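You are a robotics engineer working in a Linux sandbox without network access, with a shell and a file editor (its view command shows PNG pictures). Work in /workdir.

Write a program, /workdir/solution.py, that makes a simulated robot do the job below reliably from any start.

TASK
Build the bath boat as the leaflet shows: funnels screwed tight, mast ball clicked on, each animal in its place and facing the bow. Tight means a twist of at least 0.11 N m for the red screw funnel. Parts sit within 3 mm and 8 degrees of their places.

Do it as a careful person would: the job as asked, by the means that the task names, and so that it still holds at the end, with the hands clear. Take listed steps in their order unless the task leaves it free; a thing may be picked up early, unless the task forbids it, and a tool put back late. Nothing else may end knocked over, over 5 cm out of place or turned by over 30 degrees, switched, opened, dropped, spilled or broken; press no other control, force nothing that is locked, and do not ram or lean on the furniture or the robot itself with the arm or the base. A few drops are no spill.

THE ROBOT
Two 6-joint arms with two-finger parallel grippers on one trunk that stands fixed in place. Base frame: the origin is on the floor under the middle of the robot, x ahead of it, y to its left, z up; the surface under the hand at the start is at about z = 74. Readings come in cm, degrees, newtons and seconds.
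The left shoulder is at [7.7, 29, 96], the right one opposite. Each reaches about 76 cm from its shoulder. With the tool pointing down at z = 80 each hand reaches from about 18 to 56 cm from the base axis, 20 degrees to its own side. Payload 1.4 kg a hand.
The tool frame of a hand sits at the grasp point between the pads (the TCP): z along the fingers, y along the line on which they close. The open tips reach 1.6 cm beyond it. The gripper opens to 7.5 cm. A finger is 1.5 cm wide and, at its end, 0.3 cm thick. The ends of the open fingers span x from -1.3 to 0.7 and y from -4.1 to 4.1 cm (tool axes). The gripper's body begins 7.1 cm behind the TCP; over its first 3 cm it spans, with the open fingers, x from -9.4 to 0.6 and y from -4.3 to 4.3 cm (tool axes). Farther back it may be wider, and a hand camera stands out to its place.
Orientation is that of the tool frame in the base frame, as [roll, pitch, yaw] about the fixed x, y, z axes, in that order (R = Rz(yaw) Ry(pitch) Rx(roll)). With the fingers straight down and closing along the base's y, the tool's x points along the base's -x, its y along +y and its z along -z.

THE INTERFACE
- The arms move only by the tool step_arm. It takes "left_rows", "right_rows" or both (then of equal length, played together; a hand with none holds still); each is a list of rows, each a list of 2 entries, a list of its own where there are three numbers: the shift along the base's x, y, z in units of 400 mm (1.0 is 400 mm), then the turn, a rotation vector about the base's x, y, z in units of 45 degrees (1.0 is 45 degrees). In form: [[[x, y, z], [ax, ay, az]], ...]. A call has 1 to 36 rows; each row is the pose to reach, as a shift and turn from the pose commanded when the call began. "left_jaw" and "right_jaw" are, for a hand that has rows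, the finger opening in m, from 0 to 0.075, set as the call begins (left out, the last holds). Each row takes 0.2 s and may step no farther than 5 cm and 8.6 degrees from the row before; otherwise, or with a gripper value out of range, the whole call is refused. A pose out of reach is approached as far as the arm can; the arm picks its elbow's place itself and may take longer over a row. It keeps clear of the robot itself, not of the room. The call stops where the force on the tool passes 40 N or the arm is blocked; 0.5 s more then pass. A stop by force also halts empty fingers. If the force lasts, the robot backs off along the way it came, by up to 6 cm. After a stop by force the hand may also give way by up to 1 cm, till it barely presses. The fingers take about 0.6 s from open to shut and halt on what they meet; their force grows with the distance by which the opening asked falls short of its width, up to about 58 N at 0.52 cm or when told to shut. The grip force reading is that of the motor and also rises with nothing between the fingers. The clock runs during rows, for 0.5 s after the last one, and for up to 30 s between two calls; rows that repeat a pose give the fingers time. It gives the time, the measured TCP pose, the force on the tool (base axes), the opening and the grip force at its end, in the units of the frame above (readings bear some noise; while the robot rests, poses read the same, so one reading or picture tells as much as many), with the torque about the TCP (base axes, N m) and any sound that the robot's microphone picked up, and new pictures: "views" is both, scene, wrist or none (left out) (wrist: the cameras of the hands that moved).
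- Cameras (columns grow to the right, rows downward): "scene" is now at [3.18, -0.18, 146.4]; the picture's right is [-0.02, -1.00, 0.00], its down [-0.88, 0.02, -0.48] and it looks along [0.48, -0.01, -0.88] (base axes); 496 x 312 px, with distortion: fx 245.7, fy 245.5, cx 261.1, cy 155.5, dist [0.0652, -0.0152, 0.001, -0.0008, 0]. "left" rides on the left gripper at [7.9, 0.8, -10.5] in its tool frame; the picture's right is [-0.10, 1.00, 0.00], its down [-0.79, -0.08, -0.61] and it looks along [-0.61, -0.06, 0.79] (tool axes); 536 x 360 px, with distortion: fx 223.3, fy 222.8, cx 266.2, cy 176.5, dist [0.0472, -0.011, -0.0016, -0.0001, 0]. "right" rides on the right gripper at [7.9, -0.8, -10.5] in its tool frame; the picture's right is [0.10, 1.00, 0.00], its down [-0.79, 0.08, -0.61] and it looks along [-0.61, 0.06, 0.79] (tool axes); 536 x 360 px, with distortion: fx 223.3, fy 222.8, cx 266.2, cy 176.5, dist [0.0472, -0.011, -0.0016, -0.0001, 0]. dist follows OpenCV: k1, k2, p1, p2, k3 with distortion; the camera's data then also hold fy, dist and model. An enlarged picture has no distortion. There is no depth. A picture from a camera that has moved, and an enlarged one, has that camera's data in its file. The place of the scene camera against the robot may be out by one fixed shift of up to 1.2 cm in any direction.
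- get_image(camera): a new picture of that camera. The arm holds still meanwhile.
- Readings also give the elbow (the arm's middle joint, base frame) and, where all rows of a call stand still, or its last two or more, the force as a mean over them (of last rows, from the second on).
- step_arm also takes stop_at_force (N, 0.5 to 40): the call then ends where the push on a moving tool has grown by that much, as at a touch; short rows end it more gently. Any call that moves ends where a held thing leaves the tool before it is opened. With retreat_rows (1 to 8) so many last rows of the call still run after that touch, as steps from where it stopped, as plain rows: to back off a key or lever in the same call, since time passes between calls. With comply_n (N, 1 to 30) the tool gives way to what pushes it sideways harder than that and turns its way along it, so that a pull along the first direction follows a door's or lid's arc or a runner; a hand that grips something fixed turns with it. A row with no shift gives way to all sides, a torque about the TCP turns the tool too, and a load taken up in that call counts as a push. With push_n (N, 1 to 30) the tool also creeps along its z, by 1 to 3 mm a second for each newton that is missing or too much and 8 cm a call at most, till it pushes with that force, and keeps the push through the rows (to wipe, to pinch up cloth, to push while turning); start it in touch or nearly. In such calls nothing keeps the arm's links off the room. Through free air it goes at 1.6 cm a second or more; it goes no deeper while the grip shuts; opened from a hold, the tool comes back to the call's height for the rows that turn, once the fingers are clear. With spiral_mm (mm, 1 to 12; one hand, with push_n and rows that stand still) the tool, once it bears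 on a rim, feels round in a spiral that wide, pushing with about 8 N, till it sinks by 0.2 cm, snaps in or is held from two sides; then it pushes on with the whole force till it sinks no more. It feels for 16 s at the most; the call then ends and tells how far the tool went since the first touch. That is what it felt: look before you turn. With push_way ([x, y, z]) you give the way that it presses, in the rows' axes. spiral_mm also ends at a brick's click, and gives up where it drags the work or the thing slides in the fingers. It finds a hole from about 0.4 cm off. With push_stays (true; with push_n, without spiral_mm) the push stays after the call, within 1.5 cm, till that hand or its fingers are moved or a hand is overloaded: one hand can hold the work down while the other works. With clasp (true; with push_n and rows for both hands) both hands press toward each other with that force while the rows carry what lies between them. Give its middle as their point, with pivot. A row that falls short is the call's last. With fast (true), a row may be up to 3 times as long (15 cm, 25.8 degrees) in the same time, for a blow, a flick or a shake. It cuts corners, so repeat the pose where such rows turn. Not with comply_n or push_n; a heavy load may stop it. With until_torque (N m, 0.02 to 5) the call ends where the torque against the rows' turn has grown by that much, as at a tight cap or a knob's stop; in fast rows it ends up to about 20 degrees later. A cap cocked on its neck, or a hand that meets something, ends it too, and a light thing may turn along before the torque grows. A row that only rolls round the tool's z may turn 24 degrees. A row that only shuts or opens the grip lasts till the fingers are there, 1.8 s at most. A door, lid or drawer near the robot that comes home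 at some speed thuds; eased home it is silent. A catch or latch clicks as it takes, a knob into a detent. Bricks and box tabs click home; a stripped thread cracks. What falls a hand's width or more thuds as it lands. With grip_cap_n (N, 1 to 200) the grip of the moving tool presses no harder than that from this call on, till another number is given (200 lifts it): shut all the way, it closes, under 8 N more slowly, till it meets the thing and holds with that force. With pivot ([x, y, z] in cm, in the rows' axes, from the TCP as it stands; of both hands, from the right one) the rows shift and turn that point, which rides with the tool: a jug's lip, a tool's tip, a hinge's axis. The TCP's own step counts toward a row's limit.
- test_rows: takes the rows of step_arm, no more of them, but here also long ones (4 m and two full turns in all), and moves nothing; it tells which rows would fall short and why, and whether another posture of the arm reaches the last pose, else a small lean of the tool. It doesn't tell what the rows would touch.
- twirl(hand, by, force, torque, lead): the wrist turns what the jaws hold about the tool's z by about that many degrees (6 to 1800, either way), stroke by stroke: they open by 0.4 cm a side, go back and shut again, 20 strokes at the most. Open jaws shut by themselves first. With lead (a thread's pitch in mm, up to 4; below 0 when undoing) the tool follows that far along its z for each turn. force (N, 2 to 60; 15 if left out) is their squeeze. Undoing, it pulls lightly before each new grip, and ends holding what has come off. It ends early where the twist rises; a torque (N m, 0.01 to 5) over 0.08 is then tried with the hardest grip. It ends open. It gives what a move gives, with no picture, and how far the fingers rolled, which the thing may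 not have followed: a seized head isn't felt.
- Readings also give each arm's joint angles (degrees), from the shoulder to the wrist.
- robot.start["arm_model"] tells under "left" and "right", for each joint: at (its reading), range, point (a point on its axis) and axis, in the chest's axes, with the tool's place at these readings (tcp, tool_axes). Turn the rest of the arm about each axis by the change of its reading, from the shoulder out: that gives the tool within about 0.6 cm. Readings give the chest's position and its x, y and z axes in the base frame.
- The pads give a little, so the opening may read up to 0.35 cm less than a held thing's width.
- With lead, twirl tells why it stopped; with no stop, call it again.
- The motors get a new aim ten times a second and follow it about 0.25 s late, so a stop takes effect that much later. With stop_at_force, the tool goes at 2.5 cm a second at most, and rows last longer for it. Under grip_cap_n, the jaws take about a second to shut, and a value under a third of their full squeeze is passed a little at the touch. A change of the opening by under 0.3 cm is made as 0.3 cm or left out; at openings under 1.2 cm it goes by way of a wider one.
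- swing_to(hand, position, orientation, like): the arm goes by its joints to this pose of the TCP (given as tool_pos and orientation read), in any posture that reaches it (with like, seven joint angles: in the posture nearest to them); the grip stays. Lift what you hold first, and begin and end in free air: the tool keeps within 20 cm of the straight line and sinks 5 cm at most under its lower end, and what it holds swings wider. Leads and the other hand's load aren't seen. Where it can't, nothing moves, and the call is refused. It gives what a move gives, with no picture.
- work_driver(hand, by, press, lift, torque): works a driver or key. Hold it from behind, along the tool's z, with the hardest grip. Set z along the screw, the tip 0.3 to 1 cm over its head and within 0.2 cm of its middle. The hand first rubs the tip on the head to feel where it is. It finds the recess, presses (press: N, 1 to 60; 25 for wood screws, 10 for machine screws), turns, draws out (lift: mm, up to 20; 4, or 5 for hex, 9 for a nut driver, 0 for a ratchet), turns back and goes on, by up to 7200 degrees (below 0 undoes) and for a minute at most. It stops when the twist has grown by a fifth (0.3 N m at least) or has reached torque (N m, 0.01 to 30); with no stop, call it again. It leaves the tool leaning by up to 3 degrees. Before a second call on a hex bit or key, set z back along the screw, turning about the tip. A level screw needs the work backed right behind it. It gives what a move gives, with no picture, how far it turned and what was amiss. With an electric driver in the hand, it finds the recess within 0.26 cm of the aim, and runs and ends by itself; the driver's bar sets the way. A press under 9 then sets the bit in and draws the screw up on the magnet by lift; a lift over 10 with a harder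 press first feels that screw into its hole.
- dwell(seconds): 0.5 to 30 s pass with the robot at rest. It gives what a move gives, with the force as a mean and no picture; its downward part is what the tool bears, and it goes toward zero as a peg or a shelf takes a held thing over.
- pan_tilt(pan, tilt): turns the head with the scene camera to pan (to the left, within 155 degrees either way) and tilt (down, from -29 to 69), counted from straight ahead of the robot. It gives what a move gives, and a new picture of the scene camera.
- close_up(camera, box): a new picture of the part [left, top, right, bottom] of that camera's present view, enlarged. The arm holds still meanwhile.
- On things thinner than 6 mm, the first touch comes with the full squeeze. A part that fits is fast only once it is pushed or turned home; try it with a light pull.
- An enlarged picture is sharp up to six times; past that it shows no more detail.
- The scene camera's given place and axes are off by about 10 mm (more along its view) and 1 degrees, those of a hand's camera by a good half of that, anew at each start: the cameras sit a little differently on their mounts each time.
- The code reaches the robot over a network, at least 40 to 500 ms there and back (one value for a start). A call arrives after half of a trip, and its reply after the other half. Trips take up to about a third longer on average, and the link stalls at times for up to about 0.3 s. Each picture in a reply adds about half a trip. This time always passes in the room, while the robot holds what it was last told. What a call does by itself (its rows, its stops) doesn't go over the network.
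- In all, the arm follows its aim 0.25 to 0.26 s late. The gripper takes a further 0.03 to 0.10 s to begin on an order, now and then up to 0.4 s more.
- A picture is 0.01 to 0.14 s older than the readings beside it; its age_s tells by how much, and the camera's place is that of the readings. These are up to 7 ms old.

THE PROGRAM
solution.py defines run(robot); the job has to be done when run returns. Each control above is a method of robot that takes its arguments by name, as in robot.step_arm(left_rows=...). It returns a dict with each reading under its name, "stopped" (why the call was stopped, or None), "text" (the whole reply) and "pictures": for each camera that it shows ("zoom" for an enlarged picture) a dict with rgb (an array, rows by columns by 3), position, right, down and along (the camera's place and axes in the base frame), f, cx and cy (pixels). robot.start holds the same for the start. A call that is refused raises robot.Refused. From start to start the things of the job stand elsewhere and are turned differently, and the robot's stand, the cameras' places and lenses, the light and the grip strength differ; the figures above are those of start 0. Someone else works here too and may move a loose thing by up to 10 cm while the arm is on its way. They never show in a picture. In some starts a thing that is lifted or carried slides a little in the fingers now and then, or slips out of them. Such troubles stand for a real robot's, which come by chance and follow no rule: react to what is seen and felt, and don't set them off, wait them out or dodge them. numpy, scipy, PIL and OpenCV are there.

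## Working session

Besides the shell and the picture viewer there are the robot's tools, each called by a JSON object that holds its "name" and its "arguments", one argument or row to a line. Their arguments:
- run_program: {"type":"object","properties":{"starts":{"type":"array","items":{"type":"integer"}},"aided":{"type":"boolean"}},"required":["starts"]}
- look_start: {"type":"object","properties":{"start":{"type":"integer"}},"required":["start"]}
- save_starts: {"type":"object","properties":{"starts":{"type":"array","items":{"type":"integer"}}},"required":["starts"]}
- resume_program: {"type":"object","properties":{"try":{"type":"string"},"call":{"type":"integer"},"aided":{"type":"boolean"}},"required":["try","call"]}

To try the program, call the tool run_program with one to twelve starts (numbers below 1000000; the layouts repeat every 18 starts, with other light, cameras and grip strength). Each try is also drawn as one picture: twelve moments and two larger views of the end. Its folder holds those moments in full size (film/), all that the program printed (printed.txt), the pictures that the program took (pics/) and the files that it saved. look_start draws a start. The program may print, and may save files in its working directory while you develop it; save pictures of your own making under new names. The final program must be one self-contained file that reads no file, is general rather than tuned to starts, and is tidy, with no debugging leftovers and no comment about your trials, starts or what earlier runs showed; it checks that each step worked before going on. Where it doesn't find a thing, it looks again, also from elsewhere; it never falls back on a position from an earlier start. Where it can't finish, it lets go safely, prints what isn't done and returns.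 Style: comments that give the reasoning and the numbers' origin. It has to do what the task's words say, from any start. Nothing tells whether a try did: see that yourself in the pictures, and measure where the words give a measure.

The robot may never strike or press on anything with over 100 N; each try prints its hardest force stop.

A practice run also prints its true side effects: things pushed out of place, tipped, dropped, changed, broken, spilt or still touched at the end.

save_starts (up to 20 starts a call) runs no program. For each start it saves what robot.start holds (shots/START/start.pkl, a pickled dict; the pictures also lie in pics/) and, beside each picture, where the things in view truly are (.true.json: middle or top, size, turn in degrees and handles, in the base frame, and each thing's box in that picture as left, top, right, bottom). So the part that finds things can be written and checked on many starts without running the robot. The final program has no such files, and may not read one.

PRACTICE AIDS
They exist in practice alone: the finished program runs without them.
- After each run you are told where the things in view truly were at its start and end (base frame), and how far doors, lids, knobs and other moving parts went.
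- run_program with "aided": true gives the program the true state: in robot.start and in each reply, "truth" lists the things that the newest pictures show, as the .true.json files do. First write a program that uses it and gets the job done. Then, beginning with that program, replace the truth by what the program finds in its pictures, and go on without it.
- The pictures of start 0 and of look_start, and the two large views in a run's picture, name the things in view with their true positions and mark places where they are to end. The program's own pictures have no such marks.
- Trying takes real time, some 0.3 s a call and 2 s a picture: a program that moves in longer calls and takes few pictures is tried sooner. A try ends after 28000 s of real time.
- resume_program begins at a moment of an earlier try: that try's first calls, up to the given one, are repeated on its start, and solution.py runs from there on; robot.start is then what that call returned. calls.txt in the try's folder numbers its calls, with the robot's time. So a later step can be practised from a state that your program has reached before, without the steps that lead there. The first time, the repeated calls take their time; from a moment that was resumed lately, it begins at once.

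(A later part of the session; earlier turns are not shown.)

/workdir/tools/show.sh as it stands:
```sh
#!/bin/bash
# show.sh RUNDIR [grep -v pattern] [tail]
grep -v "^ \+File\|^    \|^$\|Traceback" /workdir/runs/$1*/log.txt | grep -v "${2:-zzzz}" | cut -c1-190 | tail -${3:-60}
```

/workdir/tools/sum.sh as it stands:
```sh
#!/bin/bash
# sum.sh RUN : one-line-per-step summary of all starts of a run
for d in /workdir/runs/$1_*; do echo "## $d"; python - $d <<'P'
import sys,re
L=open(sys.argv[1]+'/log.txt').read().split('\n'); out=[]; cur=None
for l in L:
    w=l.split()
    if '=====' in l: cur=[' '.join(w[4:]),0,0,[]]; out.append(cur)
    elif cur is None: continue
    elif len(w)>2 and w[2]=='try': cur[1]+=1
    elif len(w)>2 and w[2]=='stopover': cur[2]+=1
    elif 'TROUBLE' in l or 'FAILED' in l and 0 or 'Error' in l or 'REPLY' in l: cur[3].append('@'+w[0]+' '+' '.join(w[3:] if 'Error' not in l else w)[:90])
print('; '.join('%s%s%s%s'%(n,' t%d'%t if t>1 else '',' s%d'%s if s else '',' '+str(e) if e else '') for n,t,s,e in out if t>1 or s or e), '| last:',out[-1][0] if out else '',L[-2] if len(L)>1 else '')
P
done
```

{"name": "run_program", "arguments": {
  "starts": [20,21,22,23,25,29,30,31,33,34,35,36]
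}}

```text
start 20: the program ran to its end; ended at 1917 s after 1138 calls; force stops 0; side effects: none; picture: runs/029_start20/film.png
truly, at the start (base frame, cm): blue boat hull middle [51.8, -6.9, 80.1], turned -94.0 degrees; steel ballast bar middle [27.6, 24.1, 74.8], turned -97.0 degrees; red paddle wheel middle [54.2, 29.1, 76.1], turned -40.0 degrees; cream boat deck middle [35.4, -5.9, 75.4], turned -82.0 degrees; white boat cabin middle [33.8, 32.5, 76.0], turned -16.0 degrees; green cabin roof middle [37.1, 21.5, 74.5], turned 35.0 degrees; brown boat mast middle [39.4, -37.2, 80.3], turned -83.0 degrees; striped lifebuoy middle [38.8, -43.4, 74.6], turned 113.0 degrees; striped lifebuoy middle [66.0, -27.5, 74.6], turned -107.0 degrees; yellow pennant middle [37.1, -31.1, 75.5], turned -140.0 degrees; giraffe body middle [45.5, -45.0, 77.4], turned -128.0 degrees; giraffe head middle [48.1, -57.9, 75.8], turned 165.0 degrees; lion body middle [48.4, -28.3, 76.3], turned 144.0 degrees; lion head middle [68.5, -35.1, 75.8], turned 3.0 degrees; fox body middle [51.2, -34.5, 76.3], turned 91.0 degrees; fox head middle [28.6, -41.1, 75.7], turned 52.0 degrees
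truly, at the end (base frame, cm): blue boat hull middle [36.3, -1.4, 80.1], turned -85.0 degrees; red paddle wheel middle [35.0, 13.0, 77.3], turned -84.0 degrees; cream boat deck middle [36.5, -3.7, 79.9], turned -85.0 degrees; white boat cabin middle [35.8, 3.7, 81.9], turned -85.0 degrees; green cabin roof middle [35.8, 3.7, 84.4], turned -85.0 degrees; brown boat mast middle [37.0, -8.5, 85.2], turned -33.0 degrees; striped lifebuoy middle [37.0, -8.5, 81.1], turned 164.0 degrees; striped lifebuoy middle [37.1, -8.6, 82.3], turned -74.0 degrees; yellow pennant middle [36.9, -7.2, 88.9], turned -85.0 degrees; giraffe body middle [37.4, -13.4, 82.3], turned -174.0 degrees; giraffe head middle [48.1, -57.9, 75.8], turned 165.0 degrees; lion body middle [51.6, -30.8, 75.4], turned 146.0 degrees; lion head middle [68.5, -35.1, 75.8], turned 3.0 degrees; fox body middle [51.2, -34.5, 76.3], turned 91.0 degrees; fox head middle [28.6, -41.1, 75.7], turned 52.0 degrees; red screw funnel middle [36.0, 1.1, 86.7], turned 67.0 degrees
FAILED ['lion body'] the lion body is out of reach

start 21: the program ran to its end; ended at 2580 s after 1393 calls; force stops 0; side effects: none; picture: runs/029_start21/film.png
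truly, at the start (base frame, cm): blue boat hull middle [60.9, -5.7, 80.1], turned -82.0 degrees; steel ballast bar middle [65.2, 35.8, 74.8], turned 32.0 degrees; red paddle wheel middle [64.0, 25.9, 76.1], turned -119.0 degrees; cream boat deck middle [43.2, -6.0, 75.4], turned -83.0 degrees; white boat cabin middle [54.8, 41.0, 76.0], turned -131.0 degrees; green cabin roof middle [52.1, 20.6, 74.5], turned 102.0 degrees; brown boat mast middle [51.6, -41.7, 80.3], turned -116.0 degrees; striped lifebuoy middle [47.1, -24.8, 74.6], turned -173.0 degrees; striped lifebuoy middle [71.0, -46.4, 74.6], turned -52.0 degrees; yellow pennant middle [39.1, -43.1, 75.5], turned 54.0 degrees; giraffe body middle [54.0, -36.4, 77.4], turned -10.0 degrees; giraffe head middle [73.5, -33.0, 75.8], turned 20.0 degrees; lion body middle [63.3, -31.3, 76.3], turned -92.0 degrees; lion head middle [55.0, -30.3, 75.8], turned -4.0 degrees; fox body middle [40.6, -29.8, 76.3], turned -96.0 degrees; fox head middle [49.3, -30.0, 75.7], turned 175.0 degrees
truly, at the end (base frame, cm): blue boat hull middle [38.6, -0.6, 80.1], turned -96.0 degrees; red paddle wheel middle [39.9, 13.9, 77.3], turned 84.0 degrees; cream boat deck middle [38.3, -2.8, 79.9], turned -96.0 degrees; white boat cabin middle [39.1, 4.6, 81.9], turned 84.0 degrees; green cabin roof middle [39.1, 4.6, 84.4], turned 84.0 degrees; brown boat mast middle [37.7, -7.5, 85.2], turned -19.0 degrees; striped lifebuoy middle [37.6, -7.4, 81.1], turned -92.0 degrees; striped lifebuoy middle [37.8, -7.5, 82.3], turned -157.0 degrees; yellow pennant middle [37.9, -6.2, 88.9], turned -97.0 degrees; giraffe body middle [37.3, -12.5, 82.3], turned 84.0 degrees; giraffe head middle [37.2, -12.9, 86.7], turned -95.0 degrees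; lion body middle [35.5, -2.7, 81.2], turned -6.0 degrees; lion head middle [35.5, -2.9, 84.5], turned -96.0 degrees; fox body middle [41.1, -3.3, 81.2], turned -96.0 degrees; fox head middle [41.1, -3.8, 84.4], turned -96.0 degrees; red screw funnel middle [39.4, 7.3, 86.7], turned 177.0 degrees
BUILT

start 22: the program ran to its end; ended at 196 s after 135 calls; force stops 0; side effects: boat deck is still touched; picture: runs/029_start22/film.png
truly, at the start (base frame, cm): blue boat hull middle [64.1, 3.7, 80.1], turned -180.0 degrees; steel ballast bar middle [68.1, 32.7, 74.8], turned 60.0 degrees; red paddle wheel middle [33.9, 26.0, 76.1], turned -10.0 degrees; cream boat deck middle [38.8, 5.0, 75.4], turned -90.0 degrees; white boat cabin middle [60.1, 24.2, 76.0], turned -25.0 degrees; green cabin roof middle [49.4, 39.8, 74.5], turned -65.0 degrees; brown boat mast middle [37.2, -20.9, 80.3], turned -104.0 degrees; striped lifebuoy middle [35.7, -35.4, 74.6], turned -80.0 degrees; striped lifebuoy middle [52.6, -31.2, 74.6], turned -163.0 degrees; yellow pennant middle [61.3, -40.1, 75.5], turned 52.0 degrees; giraffe body middle [49.8, -10.4, 77.4], turned -150.0 degrees; giraffe head middle [44.0, -22.4, 75.8], turned -167.0 degrees; lion body middle [50.2, -43.5, 76.3], turned -132.0 degrees; lion head middle [45.4, -15.8, 75.8], turned -169.0 degrees; fox body middle [62.4, -9.2, 76.3], turned -78.0 degrees; fox head middle [61.4, -16.6, 75.7], turned -100.0 degrees
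truly, at the end (base frame, cm): blue boat hull middle [35.0, -0.9, 80.1], turned -90.0 degrees; steel ballast bar middle [68.1, 32.7, 74.8], turned 60.0 degrees; red paddle wheel middle [33.9, 26.0, 76.1], turned -10.0 degrees; cream boat deck middle [55.6, -35.7, 89.6], turned -147.0 degrees; white boat cabin middle [60.1, 24.2, 76.0], turned -25.0 degrees; green cabin roof middle [49.4, 39.8, 74.5], turned -65.0 degrees; brown boat mast middle [37.2, -20.9, 80.3], turned -104.0 degrees; striped lifebuoy middle [35.7, -35.4, 74.6], turned -80.0 degrees; striped lifebuoy middle [52.6, -31.2, 74.6], turned -163.0 degrees; giraffe body middle [49.8, -10.4, 77.4], turned -150.0 degrees; giraffe head middle [44.0, -22.4, 75.8], turned -167.0 degrees; lion head middle [45.4, -15.8, 75.8], turned -169.0 degrees; fox body middle [62.4, -9.2, 76.3], turned -78.0 degrees; fox head middle [61.4, -16.6, 75.7], turned -100.0 degrees; red screw funnel middle [49.8, 50.9, 75.8], turned 128.0 degrees; red screw funnel middle [38.9, 44.1, 75.8], turned 117.0 degrees
AttributeError: 'NoneType' object has no attribute 'T'

start 23: the program ran to its end; ended at 2003 s after 1053 calls; force stops 0; side effects: boat funnel1 is still touched; picture: runs/029_start23/film.png
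truly, at the start (base frame, cm): blue boat hull middle [52.9, 5.1, 80.1], turned -91.0 degrees; steel ballast bar middle [35.3, 24.9, 74.8], turned 69.0 degrees; red paddle wheel middle [36.4, 34.7, 76.1], turned -117.0 degrees; cream boat deck middle [38.0, 5.0, 75.4], turned -87.0 degrees; white boat cabin middle [64.3, 19.5, 76.0], turned 102.0 degrees; green cabin roof middle [57.2, 32.1, 74.5], turned 80.0 degrees; brown boat mast middle [32.5, -23.5, 80.3], turned -77.0 degrees; striped lifebuoy middle [59.0, -29.3, 74.6], turned -159.0 degrees; striped lifebuoy middle [56.8, -18.2, 74.6], turned 106.0 degrees; yellow pennant middle [39.6, -36.6, 75.5], turned 158.0 degrees; giraffe body middle [66.6, 2.9, 77.4], turned 78.0 degrees; giraffe head middle [63.8, -19.8, 75.8], turned -74.0 degrees; lion body middle [48.5, -31.5, 76.3], turned -162.0 degrees; lion head middle [70.1, -3.8, 75.8], turned 159.0 degrees; fox body middle [37.5, -12.9, 76.3], turned -115.0 degrees; fox head middle [39.2, -18.8, 75.7], turned 162.0 degrees
truly, at the end (base frame, cm): blue boat hull middle [21.5, 9.2, 75.4], turned -130.0 degrees; red paddle wheel middle [31.2, 18.5, 81.6], turned 75.0 degrees; cream boat deck middle [20.5, 7.8, 74.0], turned -130.0 degrees; white boat cabin middle [23.0, 12.5, 79.5], turned 50.0 degrees; green cabin roof middle [21.2, 12.5, 81.3], turned 49.0 degrees; giraffe body middle [66.6, 2.9, 77.4], turned 78.0 degrees; giraffe head middle [63.8, -19.8, 75.8], turned -74.0 degrees; lion body middle [48.5, -31.5, 76.3], turned -162.0 degrees; lion head middle [70.1, -3.8, 75.8], turned 159.0 degrees; fox body middle [37.5, -12.9, 76.3], turned -115.0 degrees; fox head middle [39.2, -18.8, 75.7], turned 162.0 degrees; red screw funnel middle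 [20.9, 14.2, 84.4], turned -113.0 degrees; red screw funnel middle [18.1, 10.8, 81.3], turned -151.0 degrees; red mast ball middle [36.4, -2.8, 74.9], turned 96.0 degrees
FAILED ['ball'] the boat isn't to be seen

start 25: the program ran to its end; ended at 1633 s after 961 calls; force stops 0; side effects: none; picture: runs/029_start25/film.png
truly, at the start (base frame, cm): blue boat hull middle [54.1, 4.8, 80.1], turned -90.0 degrees; steel ballast bar middle [38.0, 29.5, 74.8], turned -2.0 degrees; red paddle wheel middle [33.1, 39.3, 76.1], turned -7.0 degrees; cream boat deck middle [37.3, 5.0, 75.4], turned -90.0 degrees; white boat cabin middle [52.7, 30.1, 76.0], turned 138.0 degrees; green cabin roof middle [56.2, 56.1, 74.5], turned 72.0 degrees; brown boat mast middle [47.2, -28.7, 80.3], turned -119.0 degrees; striped lifebuoy middle [40.4, -18.1, 74.6], turned 140.0 degrees; striped lifebuoy middle [71.3, 4.6, 74.6], turned 93.0 degrees; yellow pennant middle [71.0, -14.1, 75.5], turned 78.0 degrees; giraffe body middle [46.8, -20.7, 77.4], turned 146.0 degrees; giraffe head middle [68.7, -35.6, 75.8], turned 81.0 degrees; lion body middle [40.5, -26.7, 76.3], turned -21.0 degrees; fox body middle [50.3, -34.6, 76.3], turned -19.0 degrees; fox head middle [31.6, -26.4, 75.7], turned -147.0 degrees; red screw funnel middle [64.6, 8.8, 75.8], turned -140.0 degrees
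truly, at the end (base frame, cm): blue boat hull middle [33.8, 0.7, 80.1], turned -99.0 degrees; red paddle wheel middle [36.0, 15.1, 77.3], turned -98.0 degrees; cream boat deck middle [33.4, -1.5, 79.9], turned -99.0 degrees; white boat cabin middle [34.6, 5.9, 81.9], turned 81.0 degrees; green cabin roof middle [34.6, 5.9, 84.4], turned -99.0 degrees; brown boat mast middle [32.7, -6.2, 85.2], turned -84.0 degrees; striped lifebuoy middle [32.7, -6.2, 81.1], turned 41.0 degrees; striped lifebuoy middle [71.3, 4.6, 74.6], turned 93.0 degrees; yellow pennant middle [71.0, -14.1, 75.5], turned 78.0 degrees; giraffe body middle [46.8, -20.7, 77.4], turned 146.0 degrees; giraffe head middle [68.7, -35.6, 75.8], turned 81.0 degrees; lion body middle [40.5, -26.7, 76.3], turned -21.0 degrees; lion head middle [57.0, -24.8, 75.8], turned -137.0 degrees; fox body middle [50.3, -34.6, 76.3], turned -19.0 degrees; fox head middle [31.6, -26.4, 75.7], turned -147.0 degrees; red screw funnel middle [35.0, 8.6, 86.7], turned -86.0 degrees
FAILED ['buoy'] the buoy is out of reach

start 29: the program ran to its end; ended at 2213 s after 1339 calls; force stops 0; side effects: none; picture: runs/029_start29/film.png
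truly, at the start (base frame, cm): blue boat hull middle [66.9, -10.2, 80.1], turned -21.0 degrees; steel ballast bar middle [56.1, 7.7, 74.8], turned 67.0 degrees; red paddle wheel middle [33.9, 24.3, 76.1], turned 51.0 degrees; cream boat deck middle [41.4, -7.2, 75.4], turned -91.0 degrees; white boat cabin middle [52.4, 34.9, 76.0], turned -166.0 degrees; green cabin roof middle [47.4, 16.3, 74.5], turned -20.0 degrees; brown boat mast middle [51.0, -48.0, 80.3], turned -129.0 degrees; striped lifebuoy middle [40.9, -25.9, 74.6], turned -2.0 degrees; striped lifebuoy middle [40.4, -33.2, 74.6], turned -24.0 degrees; yellow pennant middle [62.6, -45.8, 75.5], turned -37.0 degrees; giraffe body middle [57.9, -33.0, 77.4], turned -88.0 degrees; giraffe head middle [35.7, -51.1, 75.8], turned -49.0 degrees; lion body middle [37.4, -42.2, 76.3], turned -79.0 degrees; lion head middle [71.3, -26.7, 75.8], turned 98.0 degrees; fox body middle [50.8, -31.9, 76.3], turned -145.0 degrees; fox head middle [67.2, -33.6, 75.7], turned -57.0 degrees
truly, at the end (base frame, cm): blue boat hull middle [35.0, -9.0, 80.1], turned -91.0 degrees; red paddle wheel middle [35.3, 5.5, 77.3], turned -90.0 degrees; cream boat deck middle [35.0, -11.2, 79.9], turned -90.0 degrees; white boat cabin middle [35.1, -3.8, 81.9], turned 89.0 degrees; green cabin roof middle [35.1, -3.8, 84.4], turned -91.0 degrees; brown boat mast middle [34.9, -16.0, 85.2], turned -27.0 degrees; striped lifebuoy middle [34.9, -16.0, 82.3], turned -18.0 degrees; striped lifebuoy middle [34.9, -16.0, 81.1], turned -38.0 degrees; yellow pennant middle [34.9, -14.7, 88.9], turned -91.0 degrees; giraffe body middle [35.0, -20.9, 82.3], turned 0.0 degrees; giraffe head middle [35.0, -21.3, 86.7], turned -90.0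 degrees; lion body middle [32.2, -11.3, 81.2], turned 91.0 degrees; lion head middle [32.3, -11.4, 84.5], turned -89.0 degrees; fox body middle [37.8, -11.4, 81.2], turned -90.0 degrees; fox head middle [37.9, -11.9, 84.4], turned -90.0 degrees; red screw funnel middle [35.0, -1.1, 86.7], turned 39.0 degrees
BUILT

start 30: the program ran to its end; ended at 2444 s after 1361 calls; force stops 0; side effects: none; picture: runs/029_start30/film.png
truly, at the start (base frame, cm): blue boat hull middle [66.4, -3.4, 80.1], turned 16.0 degrees; steel ballast bar middle [51.3, 12.4, 74.8], turned -159.0 degrees; red paddle wheel middle [42.7, 24.7, 76.1], turned -79.0 degrees; cream boat deck middle [38.5, -1.6, 75.4], turned -92.0 degrees; white boat cabin middle [61.6, 20.0, 76.0], turned -9.0 degrees; green cabin roof middle [42.6, 38.8, 74.5], turned 8.0 degrees; brown boat mast middle [44.5, -33.3, 80.3], turned -71.0 degrees; striped lifebuoy middle [48.7, -21.7, 74.6], turned 142.0 degrees; striped lifebuoy middle [53.2, -34.4, 74.6], turned 96.0 degrees; yellow pennant middle [51.0, -41.4, 75.5], turned 52.0 degrees; giraffe body middle [37.8, -33.8, 77.4], turned -84.0 degrees; giraffe head middle [67.9, -36.2, 75.8], turned -56.0 degrees; lion body middle [39.4, -26.2, 76.3], turned -48.0 degrees; lion head middle [60.3, -39.9, 75.8], turned -57.0 degrees; fox body middle [51.5, -48.0, 76.3], turned -21.0 degrees; fox head middle [60.9, -19.7, 75.7], turned 70.0 degrees
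truly, at the end (base frame, cm): blue boat hull middle [36.0, 0.1, 80.1], turned -100.0 degrees; red paddle wheel middle [38.8, 14.4, 77.3], turned -100.0 degrees; cream boat deck middle [35.6, -2.1, 79.9], turned -100.0 degrees; white boat cabin middle [37.0, 5.2, 81.9], turned -100.0 degrees; green cabin roof middle [37.0, 5.2, 84.4], turned -100.0 degrees; brown boat mast middle [34.7, -6.9, 85.2], turned -38.0 degrees; striped lifebuoy middle [34.6, -7.0, 81.1], turned -55.0 degrees; striped lifebuoy middle [34.7, -6.9, 82.3], turned -58.0 degrees; yellow pennant middle [35.0, -5.6, 88.9], turned -101.0 degrees; giraffe body middle [34.0, -11.7, 82.3], turned -100.0 degrees; giraffe head middle [33.9, -12.1, 86.7], turned -100.0 degrees; lion body middle [32.8, -1.8, 81.2], turned 80.0 degrees; lion head middle [32.8, -1.9, 84.5], turned -100.0 degrees; fox body middle [38.4, -2.7, 81.2], turned 80.0 degrees; fox head middle [38.3, -3.1, 84.4], turned -100.0 degrees; red screw funnel middle [37.4, 7.9, 86.7], turned -146.0 degrees
BUILT

start 31: the program ran to its end; ended at 441 s after 305 calls; force stops 0; side effects: none; picture: runs/029_start31/film.png
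truly, at the start (base frame, cm): blue boat hull middle [52.2, 3.7, 80.1], turned -87.0 degrees; steel ballast bar middle [37.3, 26.8, 74.8], turned -27.0 degrees; red paddle wheel middle [35.7, 35.7, 76.1], turned 179.0 degrees; cream boat deck middle [34.0, 4.5, 75.4], turned -100.0 degrees; white boat cabin middle [55.2, 31.2, 76.0], turned -94.0 degrees; green cabin roof middle [40.4, 53.4, 74.5], turned -163.0 degrees; brown boat mast middle [38.8, -34.1, 80.3], turned -91.0 degrees; striped lifebuoy middle [51.3, -20.5, 74.6], turned 78.0 degrees; striped lifebuoy middle [30.7, -23.1, 74.6], turned 178.0 degrees; yellow pennant middle [28.6, -38.9, 75.5], turned 5.0 degrees; giraffe body middle [30.0, -33.4, 77.4], turned 82.0 degrees; giraffe head middle [41.4, -17.7, 75.8], turned 11.0 degrees; lion body middle [71.3, -3.5, 76.3], turned -99.0 degrees; lion head middle [62.6, -28.4, 75.8], turned -5.0 degrees; fox body middle [40.6, -39.3, 76.3], turned 41.0 degrees; fox head middle [41.7, -27.9, 75.7], turned -128.0 degrees
truly, at the end (base frame, cm): blue boat hull middle [35.8, 0.3, 80.1], turned -89.0 degrees; red paddle wheel middle [35.5, 14.9, 77.3], turned 91.0 degrees; cream boat deck middle [35.9, -2.0, 79.9], turned -89.0 degrees; white boat cabin middle [55.2, 31.2, 76.0], turned -94.0 degrees; green cabin roof middle [40.4, 53.4, 74.5], turned -163.0 degrees; brown boat mast middle [38.8, -34.1, 80.3], turned -91.0 degrees; striped lifebuoy middle [51.3, -20.5, 74.6], turned 78.0 degrees; striped lifebuoy middle [30.7, -23.1, 74.6], turned 178.0 degrees; yellow pennant middle [28.6, -38.9, 75.5], turned 5.0 degrees; giraffe body middle [30.0, -33.4, 77.4], turned 82.0 degrees; giraffe head middle [41.4, -17.7, 75.8], turned 11.0 degrees;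 lion body middle [71.3, -3.5, 76.3], turned -99.0 degrees; lion head middle [62.6, -28.4, 75.8], turned -5.0 degrees; fox body middle [40.6, -39.3, 76.3], turned 41.0 degrees; fox head middle [41.7, -27.9, 75.7], turned -128.0 degrees; red screw funnel middle [64.8, 50.4, 75.8], turned 65.0 degrees
FAILED ['cabin'] the cabin is out of reach

start 33: the program ran to its end; ended at 2323 s after 1356 calls; force stops 0; side effects: none; picture: runs/029_start33/film.png
truly, at the start (base frame, cm): blue boat hull middle [53.8, 7.4, 80.1], turned -89.0 degrees; steel ballast bar middle [49.3, 47.1, 74.8], turned 123.0 degrees; red paddle wheel middle [36.1, 26.4, 76.1], turned 164.0 degrees; cream boat deck middle [38.6, 5.0, 75.4], turned -85.0 degrees; white boat cabin middle [64.5, 31.4, 76.0], turned 25.0 degrees; green cabin roof middle [49.3, 29.4, 74.5], turned -167.0 degrees; brown boat mast middle [40.0, -33.1, 80.3], turned -120.0 degrees; striped lifebuoy middle [69.7, 2.2, 74.6], turned 120.0 degrees; striped lifebuoy middle [43.6, -18.9, 74.6], turned 41.0 degrees; yellow pennant middle [67.3, -26.3, 75.5], turned 134.0 degrees; giraffe body middle [46.6, -25.3, 77.4], turned 90.0 degrees; giraffe head middle [57.1, -30.4, 75.8], turned -52.0 degrees; lion body middle [33.0, -29.7, 76.3], turned 13.0 degrees; lion head middle [33.5, -13.8, 75.8], turned -142.0 degrees; fox body middle [64.8, -15.2, 76.3], turned -10.0 degrees; fox head middle [65.0, 16.2, 75.7], turned 61.0 degrees
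truly, at the end (base frame, cm): blue boat hull middle [35.3, 5.7, 80.1], turned -95.0 degrees; red paddle wheel middle [36.5, 20.1, 77.3], turned 85.0 degrees; cream boat deck middle [35.1, 3.4, 79.9], turned -95.0 degrees; white boat cabin middle [35.8, 10.8, 81.9], turned -95.0 degrees; green cabin roof middle [35.7, 10.8, 84.4], turned 85.0 degrees; brown boat mast middle [34.7, -1.4, 85.2], turned -80.0 degrees; striped lifebuoy middle [34.7, -1.3, 82.3], turned 171.0 degrees; striped lifebuoy middle [34.7, -1.3, 81.1], turned -20.0 degrees; yellow pennant middle [34.6, 0.0, 88.9], turned -88.0 degrees; giraffe body middle [34.3, -6.4, 82.3], turned -5.0 degrees; giraffe head middle [34.3, -6.8, 86.7], turned -95.0 degrees; lion body middle [32.3, 3.5, 81.2], turned 175.0 degrees; lion head middle [32.3, 3.3, 84.5], turned -96.0 degrees; fox body middle [37.9, 3.0, 81.2], turned -94.0 degrees; fox head middle [37.9, 2.5, 84.4], turned -94.0 degrees; red screw funnel middle [36.0, 13.6, 86.7], turned 161.0 degrees
BUILT

start 34: the program ran to its end; ended at 2206 s after 1264 calls; force stops 0; side effects: none; picture: runs/029_start34/film.png
truly, at the start (base frame, cm): blue boat hull middle [54.1, -5.2, 80.1], turned -90.0 degrees; steel ballast bar middle [35.4, 19.3, 74.8], turned 38.0 degrees; red paddle wheel middle [40.8, 35.2, 76.1], turned -158.0 degrees; cream boat deck middle [38.4, -3.0, 75.4], turned 97.0 degrees; white boat cabin middle [57.1, 25.5, 76.0], turned -111.0 degrees; green cabin roof middle [47.5, 20.6, 74.5], turned 82.0 degrees; brown boat mast middle [48.1, -40.6, 80.3], turned -117.0 degrees; striped lifebuoy middle [49.2, -26.9, 74.6], turned 74.0 degrees; striped lifebuoy middle [57.2, -48.7, 74.6], turned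 29.0 degrees; yellow pennant middle [42.0, -26.1, 75.5], turned 120.0 degrees; giraffe body middle [42.3, -31.8, 77.4], turned 173.0 degrees; giraffe head middle [35.2, -43.3, 75.8], turned -109.0 degrees; lion body middle [66.7, -28.6, 76.3], turned 37.0 degrees; lion head middle [67.5, -21.4, 75.8], turned 36.0 degrees; fox body middle [48.7, -49.7, 76.3], turned 148.0 degrees; fox head middle [58.4, -26.3, 75.7], turned 118.0 degrees
truly, at the end (base frame, cm): blue boat hull middle [33.8, -1.4, 80.1], turned -102.0 degrees; red paddle wheel middle [37.0, 12.7, 77.3], turned 78.0 degrees; cream boat deck middle [33.3, -3.6, 79.9], turned -102.0 degrees; white boat cabin middle [34.9, 3.6, 81.9], turned -102.0 degrees; green cabin roof middle [34.9, 3.7, 84.4], turned 78.0 degrees; brown boat mast middle [32.4, -8.3, 85.2], turned -68.0 degrees; striped lifebuoy middle [32.2, -8.1, 81.1], turned 81.0 degrees; striped lifebuoy middle [32.2, -8.2, 82.3], turned 124.0 degrees; yellow pennant middle [32.7, -6.9, 88.9], turned -102.0 degrees; giraffe body middle [31.4, -13.1, 82.3], turned 78.0 degrees; giraffe head middle [31.3, -13.5, 86.7], turned -102.0 degrees; lion body middle [30.5, -3.2, 81.2], turned -102.0 degrees; lion head middle [30.5, -3.3, 84.5], turned -101.0 degrees; fox body middle [36.1, -4.3, 81.2], turned -102.0 degrees; fox head middle [36.0, -4.8, 84.4], turned -101.0 degrees; red screw funnel middle [35.4, 6.3, 86.7], turned -109.0 degrees
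BUILT

start 35: the program ran to its end; ended at 2387 s after 1247 calls; force stops 0; side effects: none; picture: runs/029_start35/film.png
truly, at the start (base frame, cm): blue boat hull middle [55.3, -5.2, 80.1], turned -98.0 degrees; steel ballast bar middle [37.0, 23.7, 74.8], turned 107.0 degrees; red paddle wheel middle [47.4, 40.6, 76.1], turned 56.0 degrees; cream boat deck middle [36.3, -4.8, 75.4], turned -85.0 degrees; white boat cabin middle [54.5, 19.7, 76.0], turned 35.0 degrees; green cabin roof middle [43.9, 20.5, 74.5], turned -90.0 degrees; brown boat mast middle [45.4, -45.2, 80.3], turned -79.0 degrees; striped lifebuoy middle [30.5, -38.2, 74.6], turned 164.0 degrees; striped lifebuoy middle [54.7, -55.6, 74.6], turned 97.0 degrees; yellow pennant middle [38.1, -24.4, 75.5], turned 159.0 degrees; giraffe body middle [51.1, -41.5, 77.4], turned -37.0 degrees; giraffe head middle [56.5, -29.1, 75.8], turned -123.0 degrees; lion body middle [45.1, -52.0, 76.3], turned 139.0 degrees; lion head middle [38.1, -41.4, 75.8], turned 23.0 degrees; fox body middle [73.1, -35.0, 76.3], turned 179.0 degrees; fox head middle [76.2, -23.2, 75.7], turned -119.0 degrees
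truly, at the end (base frame, cm): blue boat hull middle [33.1, 0.0, 80.1], turned -95.0 degrees; red paddle wheel middle [34.4, 14.5, 77.3], turned -95.0 degrees; cream boat deck middle [32.9, -2.3, 79.9], turned -95.0 degrees; white boat cabin middle [33.5, 5.1, 81.9], turned -94.0 degrees; green cabin roof middle [33.5, 5.1, 84.4], turned -95.0 degrees; brown boat mast middle [32.5, -7.0, 85.2], turned -24.0 degrees; striped lifebuoy middle [32.4, -7.0, 81.1], turned 147.0 degrees; striped lifebuoy middle [32.4, -7.1, 82.3], turned -36.0 degrees; yellow pennant middle [32.6, -5.7, 88.9], turned -95.0 degrees; giraffe body middle [32.1, -12.0, 82.3], turned -95.0 degrees; giraffe head middle [32.1, -12.4, 86.7], turned -95.0 degrees; lion body middle [30.1, -2.2, 81.2], turned -95.0 degrees; lion head middle [30.1, -2.3, 84.5], turned -94.0 degrees; fox body middle [35.6, -2.6, 81.2], turned 175.0 degrees; fox head middle [35.6, -3.2, 84.4], turned -96.0 degrees; red screw funnel middle [33.7, 7.9, 86.7], turned 70.0 degrees
BUILT

start 36: the program ran to its end; ended at 2460 s after 1398 calls; force stops 0; side effects: none; picture: runs/029_start36/film.png
truly, at the start (base frame, cm): blue boat hull middle [51.8, -2.7, 80.1], turned -97.0 degrees; steel ballast bar middle [49.9, 30.5, 74.8], turned -75.0 degrees; red paddle wheel middle [24.3, 23.5, 76.1], turned 135.0 degrees; cream boat deck middle [28.9, -2.5, 75.4], turned 102.0 degrees; white boat cabin middle [48.1, 40.9, 76.0], turned 56.0 degrees; green cabin roof middle [36.1, 32.1, 74.5], turned -123.0 degrees; brown boat mast middle [43.3, -48.2, 80.3], turned -65.0 degrees; striped lifebuoy middle [33.2, -48.1, 74.6], turned 124.0 degrees; striped lifebuoy middle [39.0, -42.7, 74.6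], turned 176.0 degrees; yellow pennant middle [49.4, -34.1, 75.5], turned -26.0 degrees; giraffe body middle [49.1, -25.3, 77.4], turned -117.0 degrees; giraffe head middle [23.9, -24.6, 75.8], turned -31.0 degrees; lion body middle [33.7, -29.8, 76.3], turned -132.0 degrees; lion head middle [22.2, -31.6, 75.8], turned -106.0 degrees; fox body middle [45.3, -41.5, 76.3], turned -164.0 degrees; fox head middle [66.9, -38.8, 75.7], turned 4.0 degrees
truly, at the end (base frame, cm): blue boat hull middle [32.9, -0.2, 80.1], turned -98.0 degrees; red paddle wheel middle [35.0, 14.2, 77.3], turned 82.0 degrees; cream boat deck middle [32.6, -2.5, 79.9], turned -98.0 degrees; white boat cabin middle [33.7, 4.9, 81.9], turned -98.0 degrees; green cabin roof middle [33.8, 4.9, 84.4], turned 82.0 degrees; brown boat mast middle [31.9, -7.2, 85.2], turned 4.0 degrees; striped lifebuoy middle [31.7, -7.2, 81.1], turned 119.0 degrees; striped lifebuoy middle [32.0, -7.1, 82.3], turned -57.0 degrees; yellow pennant middle [32.1, -5.9, 88.9], turned -98.0 degrees; giraffe body middle [31.2, -12.1, 82.3], turned 172.0 degrees; giraffe head middle [31.1, -12.6, 86.7], turned -98.0 degrees; lion body middle [29.9, -2.2, 81.2], turned -5.0 degrees; lion head middle [22.2, -31.6, 75.8], turned -106.0 degrees; fox body middle [35.4, -3.1, 81.2], turned -98.0 degrees; fox head middle [66.9, -38.8, 75.7], turned 4.0 degrees; red screw funnel middle [34.1, 7.6, 86.7], turned 30.0 degrees
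FAILED ['lion head'] the right arm stopped short (out of reach)
```

```bash
cd /workdir; tools/sum.sh 029 | sed 's/out of reach, approached as far as the arm can//g' | cut -c1-800
```

```text
## /workdir/runs/029_start20
wheel t2 s1 ["@186 the boat isn't where it was", "@201 the boat isn't where it was", "@216 the boat isn't where it was", '@231 the wheel has shifted too far in the fingers']; ballast t2; ball s1 ["@1011 the ball isn't where it was put", '@1058 heard: snap']; lion body ['@1120 the fingers missed the lion body', '@1123 something has been moved', '@1131 the lion body is out of reach', '@1133 the lion body is out of reach', '@1134 the lion body is out of reach', '@1135 the lion body is out of reach', '@1136 the lion body is out of reach', '@1137 the lion body is out of reach', '@1138 the lion body is out of reach'] | last: lion body 1138 1835 end, real 2075 s
## /workdir/runs/029_start21
ballast t2 s1; deck t2; mast t2; buoy s1 ["@875 the buoy isn't where it was put"]; ball ['@1000 heard: snap']; lion body s2 ['@1055 the fingers missed the lion body', '@1058 something has been moved']; fox body t3; giraffe head s1; lion head s1 | last: fox head 1393 2580 end, real 2501 s
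## /workdir/runs/029_start22
hull ["@AttributeError: AttributeError: 'NoneType' object has no attribute 'T'"] | last: hull  135  195 end, real 207 s
## /workdir/runs/029_start23
ballast t7; cabin s1; mast ['@825 the boat has been moved']; ball ['@1023 heard: thud, thud, thud, thud', "@1031 the boat isn't where it was", "@1035 the boat isn't to be seen", "@1036 the boat isn't to be seen", "@1037 the boat isn't to be seen", "@1038 the boat isn't to be seen", "@1039 the boat isn't to be seen", "@1040 the boat isn't to be seen", "@1041 the boat isn't to be seen", "@1042 the boat isn't to be seen"] | last: ball 1053 2003 end, real 2098 s
## /workdir/runs/029_start25
ballast t6 ["@225 the ballast isn't seated", "@287 the ballast isn't seated"]; funnel s1; buoy ['@943 the buoy is out of reach', '@947 the buoy is out of reach', '@949 the buoy is out of reach', '@951 the buoy is out of reach', '@953 the buoy is out of reach', '@955 the buoy is out of reach', '@957 the buoy is out of reach', '@959 the buoy is out of reach', '@961 the buoy is out of reach'] | last: buoy  961 1611 end, real 1698 s
## /workdir/runs/029_start29
ballast t4; funnel t2; ball ['@938 heard: snap']; lion body t13 s1 ["@1067 the lion body doesn't find its place"]; lion head s1; fox head s1 | last: fox head 1339 2213 end, real 2310 s
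## /workdir/runs/029_start30
hull s1; ballast t7; cabin ['@322 something has been moved']; funnel t7; funnel ["@623 the funnel isn't where it was"]; ball ['@1025 heard: snap']; lion body s1; giraffe head s1; lion head s1 | last: fox head 1361 2444 end, real 2464 s
## /workdir/runs/029_start31
ballast t4 ["@188 the ballast isn't where it was"]; cabin ['@287 the cabin is out of reach', '@291 the cabin is out of reach', '@293 the cabin is out of reach', '@295 the cabin is out of reach', '@297 the cabin is out of reach', '@299 the cabin is out of reach', '@301 the cabin is out of reach', '@303 the cabin is out of reach', '@305 the cabin is out of reach'] | last: cabin  305  411 end, real 476 s
## /workdir/runs/029_start33
ballast t5; deck t2; roof ['@356 something has been moved']; funnel t2; mast t2; buoy s1; ball ['@1011 heard: snap']; lion body t2; fox body s1; lion head t2 s1 | last: fox head 1356 2323 end, real 2427 s
## /workdir/runs/029_start34
ballast t3; mast ['@754 the boat has been moved']; ball t4 ['@960 heard: snap']; lion body s1; lion head s1 | last: fox head 1264 2206 end, real 2234 s
## /workdir/runs/029_start35
ballast t2; buoy ["@775 the buoy isn't where it was"]; ball ['@938 heard: snap']; lion body t2; fox body s1; fox head s1 | last: fox head 1247 2387 end, real 2388 s
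## /workdir/runs/029_start36
ballast t16 ["@274 the ballast doesn't find its place"]; ball ['@985 heard: snap']; lion body t25 s2 ["@1115 the lion body doesn't find its place", "@1230 the lion body doesn't find its place"]; lion head ['@1375 right hand : row 4 (row 4: the arm would mee', '@1375 the right arm stopped short (out of reach)', '@1382 right hand : row 4 (row 4: the arm would mee', '@1382 the right arm stopped short (out of reach)', '@1385 right hand : row 26 (row 26: the arm would m', '@1385 the right arm stopped short (out of reach)', '@1392 right hand : row 5 (row 5: the arm would mee', '@1392 the right arm stopped short (out of reach)', '@1393 right hand : row 1 (row 1: the arm would mee', '@1393 the right arm stopped short (out of reach)', '@1394 right hand : row 1 (row 1: the arm would mee', '@1394 the
```

```bash
cd /workdir && tools/show.sh 029_start23 "attempt\|share" 400 | awk '$1>=985 && $1<=1036' | cut -c1-170
```

```text
 991 1900 refind ball 0.66 [-0.07  0.2   0.  ] [-0. -0. -0.] 0.00
 995 1909 grip ball left 0.88 tilt 0.00 miss [-0.12  0.05 -0.08] width 2.15 2.01 [ 7. 54. 62. 63. -0. -5.]
 998 1912 load ball 0.77 [-0.04  0.02 -0.03] [-0. -0. -0.]
1001 1921 observer right -4.48 [ 27. -36. 118.  62. -52. -42.]
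1007 1930 load ball 0.74 [-0.08 -0.04  0.1 ] [0. 0. 0.]
1007 1930 measure ball [0.02 0.35 1.77] 0.59 0.00 ['0.71', '0.82', '0.75', '0.89'] drift [-0.03 -0.01 -0.1 ] [ 0.05 -0.    0.05]
1012 1935 load ball 0.71 [ 0.01  0.   -0.03] [0. 0. 0.]
1012 1935 measure ball [0.01 0.01 1.9 ] 0.16 0.00 ['0.72', '0.79', '0.80', '0.95'] drift [-0.01  0.   -0.09] [ 0.03 -0.    0.04]
1013 1940 try ball 0 [-0.   -0.04  0.51] 0.25 0.00 entry 1.15 aside [0. 0.] [0. 0.]
1017 1940 load ball 0.74 [-0.    0.01  0.01] [ 0.  0. -0.]
1017 1940 measure ball [-0.04 -0.05  0.51] 0.32 0.00 ['0.73', '0.78', '0.75', '0.86'] drift [-0.   -0.   -0.08] [ 0.04 -0.01  0.04]
1019 1945 press 4 [-0.5  0.   2.4] [-0.19 -0.05  0.25] 0.11 0.00 [ 0.1  0.1  0.5 -0.5 -0.3  0. ]
1020 1946 press 8 [-1.2  1.   3.9] [-0.19 -0.06  0.03] 0.22 0.00 [-0.   0.4  0.6 -0.8 -0.5 -0. ]
1021 1948 press 12 [-1.8  2.   7.5] [-0.22 -0.06 -0.05] 0.32 0.00 [-0.   0.4  0.7 -0.9 -0.6 -0.1]
1022 1949 press 16 [ 2.  -1.3  1.5] [-0.87 -0.6  -1.96] 3.81 0.00 [ 0.   3.2  1.9 -1.7 -2.3 -0.1]
1023 1951   REPLY heard: thud, thud, thud, thud
1023 1951 press 20 [-0.9  2.5  0.2] [-0.93  0.08 -2.68] 3.05 0.00 [-0.   3.6  2.7 -4.4 -2.8 -0.2]
1024 1952 press 24 [-0.9  0.   1.6] [-1.12 -0.19 -3.31] 4.12 0.00 [ 0.   4.5  3.1 -4.6 -3.2 -0.1]
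1025 1954 press 28 [-1.2  0.4  1.4] [-1.26  0.04 -3.97] 4.44 0.00 [-0.   5.2  3.6 -5.9 -3.7 -0.3]
1026 1955 press 32 [ 0.1 -0.8  2.5] [-1.41 -0.09 -4.72] 5.03 0.00 [ 0.   6.   4.5 -7.  -4.1 -0.5]
1031 1957 TROUBLE the boat isn't where it was
1035 1974 find boat 0.10 [-6.6  0.4  0. ] [-0.  -0.   0.8]
1035 1974 TROUBLE the boat isn't to be seen
1036 1974 find boat 0.10 [-6.69  0.32  0.  ] [ 0.  -0.   0.7]
1036 1974 TROUBLE the boat isn't to be seen
```

```bash
cd /workdir && tools/show.sh 029_start20 "attempt" 400 | awk '$1>=1108 && $1<=1133' | cut -c1-190; echo; tools/show.sh 029_start21 "attempt" 800 | awk '$1>=1044 && $1<=1090' | cut -c1-190
```

```text
1110 1791 locate giraffe body [9.7  0.01 0.4 ] y1.0 l0.2 0.83 hull 0.00 [36.39 -3.56 74.  ] y-85.0 l0.0
1110 1791 confirm giraffe body [ 0.    0.01 -0.  ] 0.19 0.99 0.83
1111 1797 CHECKPOINT 15 call 1111
1111 1797 ===== 15 lion body
1115 1805 refind lion body 0.76 [-0.02 -0.18 -0.  ] [-0.  -0.   2.1] 0.01
1119 1813 grip lion body right 8.70 tilt 30.01 miss [-0.05 -0.07 -0.07] width 0.85 0.00 [ 7. 31. 98. 28. 20. 40.]
1120 1814 TROUBLE the fingers missed the lion body
1123 1820 share lion body 0.32 was 0.91
1123 1820 TROUBLE something has been moved
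1125 1820 survey []  MISSING ['lion body']
1126 1820 survey [('lion body', array([ 51.1, -30.2]))] lion body 0.60 MISSING []
1131 1830 refind lion body 0.69 [-1.22  0.58  1.47  1.67  0.38  1.12] 90.97
1131 1830 TROUBLE the lion body is out of reach
1133 1835 TROUBLE the lion body is out of reach

1044 1914 locate giraffe body [9.76 0.03 0.36] y-0.4 l0.1 0.84 hull 0.41 [39.67 -2.44 74.  ] y-93.5 l0.0
1044 1914 confirm giraffe body [ 0.06  0.03 -0.04] 0.12 -0.36 0.84
1045 1921 CHECKPOINT 15 call 1045
1045 1921 ===== 15 lion body
1050 1933 refind lion body 0.60 [ 0.58 -0.13 -0.  ] [-0.  -0.  -0.4] 0.01
1054 1942 grip lion body right 8.47 tilt 30.01 miss [-0.08  0.1   0.  ] width 0.85 0.00 [-1. 63. 41. 48.  2.  1.]
1055 1944 TROUBLE the fingers missed the lion body
1058 1950 share lion body 0.03 was 0.90
1058 1950 TROUBLE something has been moved
1060 1950 survey []  MISSING ['lion body']
1061 1950 survey [] lion body 0.22 MISSING ['lion body']
1062 1950 lost lion body [ 60.82 -30.46  74.  ] y-20.2 l0.0 [array([ 61.5, -31. ,  74. ])]
1065 1959 inspect lion body [ 61.5 -31.   74. ] 0.83 [ 63.04 -30.75  75.33] y-112.8 l88.3
1070 1978 refind lion body 0.84 [-0.04 -0.   -0.  ] [3.6 0.8 1.2] 87.71
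1074 1987 grip lion body right 1.96 tilt 31.13 miss [ 0.03 -0.02  0.13] width 2.80 2.63 [ -7.  58.  58.  40. -18.  -3.]
1077 1989 load lion body 0.69 [0.01 0.01 0.07] [ 0.2 -1.5 -0.3]
1077 1989 stopover lion body [ 50.86 -10.23  75.39] y30.0 l90.0 inf 6.23
1079 2000 observer left -5.78 [-16.  47.  71.  10.  45.  29.]
1085 2008 load lion body 0.69 [-0.   -0.   -0.02] [-0.  -0.3  0.1]
```

```bash
cd /workdir && for d in runs/029_*; do echo "# $d"; awk '/===== 1[456]/{p=1} /===== 17/{p=0} p' $d/log.txt | grep "grip \|stopover\|TROUBLE\|confirm" | sed 's/miss \[[^]]*\]//' | cut -c1-130 | grep -v "confirm.* 0.00 .* 0\.[0-9][0-9]$" | head -14; done 2>/dev/null | grep -v "giraffe"
```

```text
# runs/029_start20
1119 1813 grip lion body right 8.70 tilt 30.01  width 0.85 0.00 [ 7. 31. 98. 28. 20. 40.]
1120 1814 TROUBLE the fingers missed the lion body
1123 1820 TROUBLE something has been moved
1131 1830 TROUBLE the lion body is out of reach
1133 1835 TROUBLE the lion body is out of reach
1134 1835 TROUBLE the lion body is out of reach
1135 1835 TROUBLE the lion body is out of reach
1136 1835 TROUBLE the lion body is out of reach
1137 1835 TROUBLE the lion body is out of reach
1138 1835 TROUBLE the lion body is out of reach
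# runs/029_start21
1054 1942 grip lion body right 8.47 tilt 30.01  width 0.85 0.00 [-1. 63. 41. 48.  2.  1.]
1055 1944 TROUBLE the fingers missed the lion body
1058 1950 TROUBLE something has been moved
1074 1987 grip lion body right 1.96 tilt 31.13  width 2.80 2.63 [ -7.  58.  58.  40. -18.  -3.]
1077 1989 stopover lion body [ 50.86 -10.23  75.39] y30.0 l90.0 inf 6.23
1093 2018 confirm lion body [0.01 0.05 0.11] 0.13 0.00 0.75
1103 2048 grip lion body right 3.10 tilt 40.71  width 2.80 2.70 [  4.  76.  35.  77. -41.  55.]
1106 2050 stopover lion body [39.38 24.   74.  ] y30.0 l0.0 22.64 6.01
1122 2079 confirm lion body [0.24 0.19 0.  ] 0.01 -0.55 0.82
1132 2109 grip lion body left 4.18 tilt 12.00  width 2.80 2.68 [-14.  44.  81.  64.  -0.  16.]
1161 2149 confirm lion body [ 0.    0.06 -0.01] 0.23 1.00 0.62
1173 2184 grip fox body right 4.07 tilt 11.99  width 2.80 2.68 [-6. 49. 73. 71. -6. 27.]
# runs/029_start22
# runs/029_start23
# runs/029_start25
# runs/029_start29
 990 1649 grip lion body right 8.32 tilt 0.01  width 0.85 0.67 [-19.  32.  93.  52.  -0. -31.]
1067 1715 TROUBLE the lion body doesn't find its place
1069 1723 stopover lion body [32.21 15.   74.  ] y30.0 l0.0 inf 4.11
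1086 1754 confirm lion body [ 0.19 -0.02 -0.  ] 0.01 0.56 0.76
1096 1783 grip lion body left 2.90 tilt 12.00  width 2.80 2.62 [-32.  42.  86.  63.  -1.  13.]
1125 1820 confirm lion body [-0.09  0.08 -0.02] 1.23 2.57 0.62
1137 1855 grip fox body right 2.72 tilt 11.99  width 2.80 2.62 [-12.  58.  55.  71. -11.  59.]
1166 1892 confirm fox body [ 0.01 -0.11 -0.14] 1.08 0.19 0.53
# runs/029_start30
1083 1919 grip lion body right 4.64 tilt 22.00  width 2.80 2.67 [ 17.  53.  69.  76.  12. -30.]
1086 1921 stopover lion body [ 40.64 -36.    74.  ] y75.0 l0.0 inf 4.83
1102 1948 confirm lion body [-0.06  0.06  0.  ] 0.01 0.06 0.91
1111 1971 grip lion body right 4.58 tilt 22.00  width 2.80 2.68 [-11.  60.  57.  86.   0.   2.]
1141 2013 confirm lion body [-0.05  0.05  0.01] 0.44 -0.20 0.71
1153 2051 grip fox body right 3.00 tilt 12.00  width 2.80 2.62 [-31.  57.  57.  65. -11.  95.]
1187 2096 confirm fox body [-0.03  0.05 -0.11] 0.36 -0.01 0.51
# runs/029_start31
# runs/029_start33
1070 1836 grip lion body right 4.78 tilt 22.00  width 2.80 2.68 [ 4. 46. 84. 73.  3. -9.]
1110 1888 confirm lion body [-0.01 -0.01  0.02] 0.21 0.24 0.63
1122 1921 grip fox body right 1.65 tilt 38.01  width 2.80 2.70 [13. 65. 44. 33. -5. -7.]
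1125 1923 stopover fox body [ 46.32 -27.    74.  ] y60.0 l0.0 inf 4.92
1141 1950 confirm fox body [ 0.05 -0.1   0.  ] 0.01 -0.45 0.77
1154 1981 grip fox body right 4.11 tilt 12.01  width 2.80 2.68 [  8.  62.  46.  84.   4. -20.]
1194 2029 confirm fox body [-0.02 -0.   -0.14] 0.59 0.65 0.55
# runs/029_start34
1014 1747 grip lion body right 1.76 tilt 38.01  width 2.80 2.69 [ 4. 70. 35. 42. 16. 20.]
1017 1749 stopover lion body [ 41.85 -30.    74.  ] y60.0 l0.0 inf 5.25
1033 1777 confirm lion body [-0.03  0.08  0.  ] 0.01 0.40 0.81
1042 1800 grip lion body right 4.46 tilt 21.99  width 2.80 2.69 [ -6.  62.  51.  89. -10.  20.]
1072 1843 confirm lion body [-0.   -0.01 -0.01] 0.55 -1.00 0.68
1084 1880 grip fox body right 3.03 tilt 11.99  width 2.80 2.62 [-34.  51.  69.  59. -12. 105.]
1113 1918 confirm fox body [ 0.05 -0.06 -0.02] 0.58 0.11 0.62
# runs/029_start35
 990 1873 grip lion body right 6.18 tilt 22.00  width 0.85 0.66 [-18.  64.  42.  84.  18. -61.]
1024 1918 confirm lion body [-0.04  0.05  0.01] 0.24 0.05 0.68
1035 1951 grip fox body right 2.96 tilt 50.00  width 2.80 2.69 [-6. 74. 33. 22. -7. -4.]
1038 1953 stopover fox body [ 47.08 -24.    74.  ] y15.0 l0.0 inf 4.30
1063 2010 grip fox body right 2.69 tilt 12.00  width 2.80 2.66 [ 5. 63. 45. 83. -5. 16.]
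1092 2050 confirm fox body [-0.06 -0.1  -0.15] 1.23 0.17 0.49
# runs/029_start36
1038 1861 grip lion body right 8.30 tilt 0.01  width 0.85 0.69 [ -3.  25. 105.  53.   1.  33.]
1115 1942 TROUBLE the lion body doesn't find its place
1117 1951 stopover lion body [47.11 -6.   74.  ] y60.0 l0.0 11.38 4.41
1133 1978 confirm lion body [-0.04  0.13 -0.  ] 0.02 -0.02 0.76
1147 2014 grip lion body left 5.48 tilt 22.01  width 2.80 2.64 [ -31.   62.   51.   60.   25. -113.]
1230 2126 TROUBLE the lion body doesn't find its place
1232 2137 stopover lion body [27.11 42.   74.  ] y15.0 l0.0 10.85 3.24
1258 2196 grip lion body left 3.03 tilt 12.00  width 2.80 2.64 [ 32.  31. 106.  56.   3.  -3.]
1288 2237 confirm lion body [ 0.01 -0.01 -0.01] 0.13 2.83 0.62
1300 2272 grip fox body right 2.80 tilt 12.00  width 2.80 2.64 [-25.  52.  66.  70. -10.  61.]
1329 2315 confirm fox body [ 0.06  0.06 -0.05] 0.42 -0.33 0.59
```

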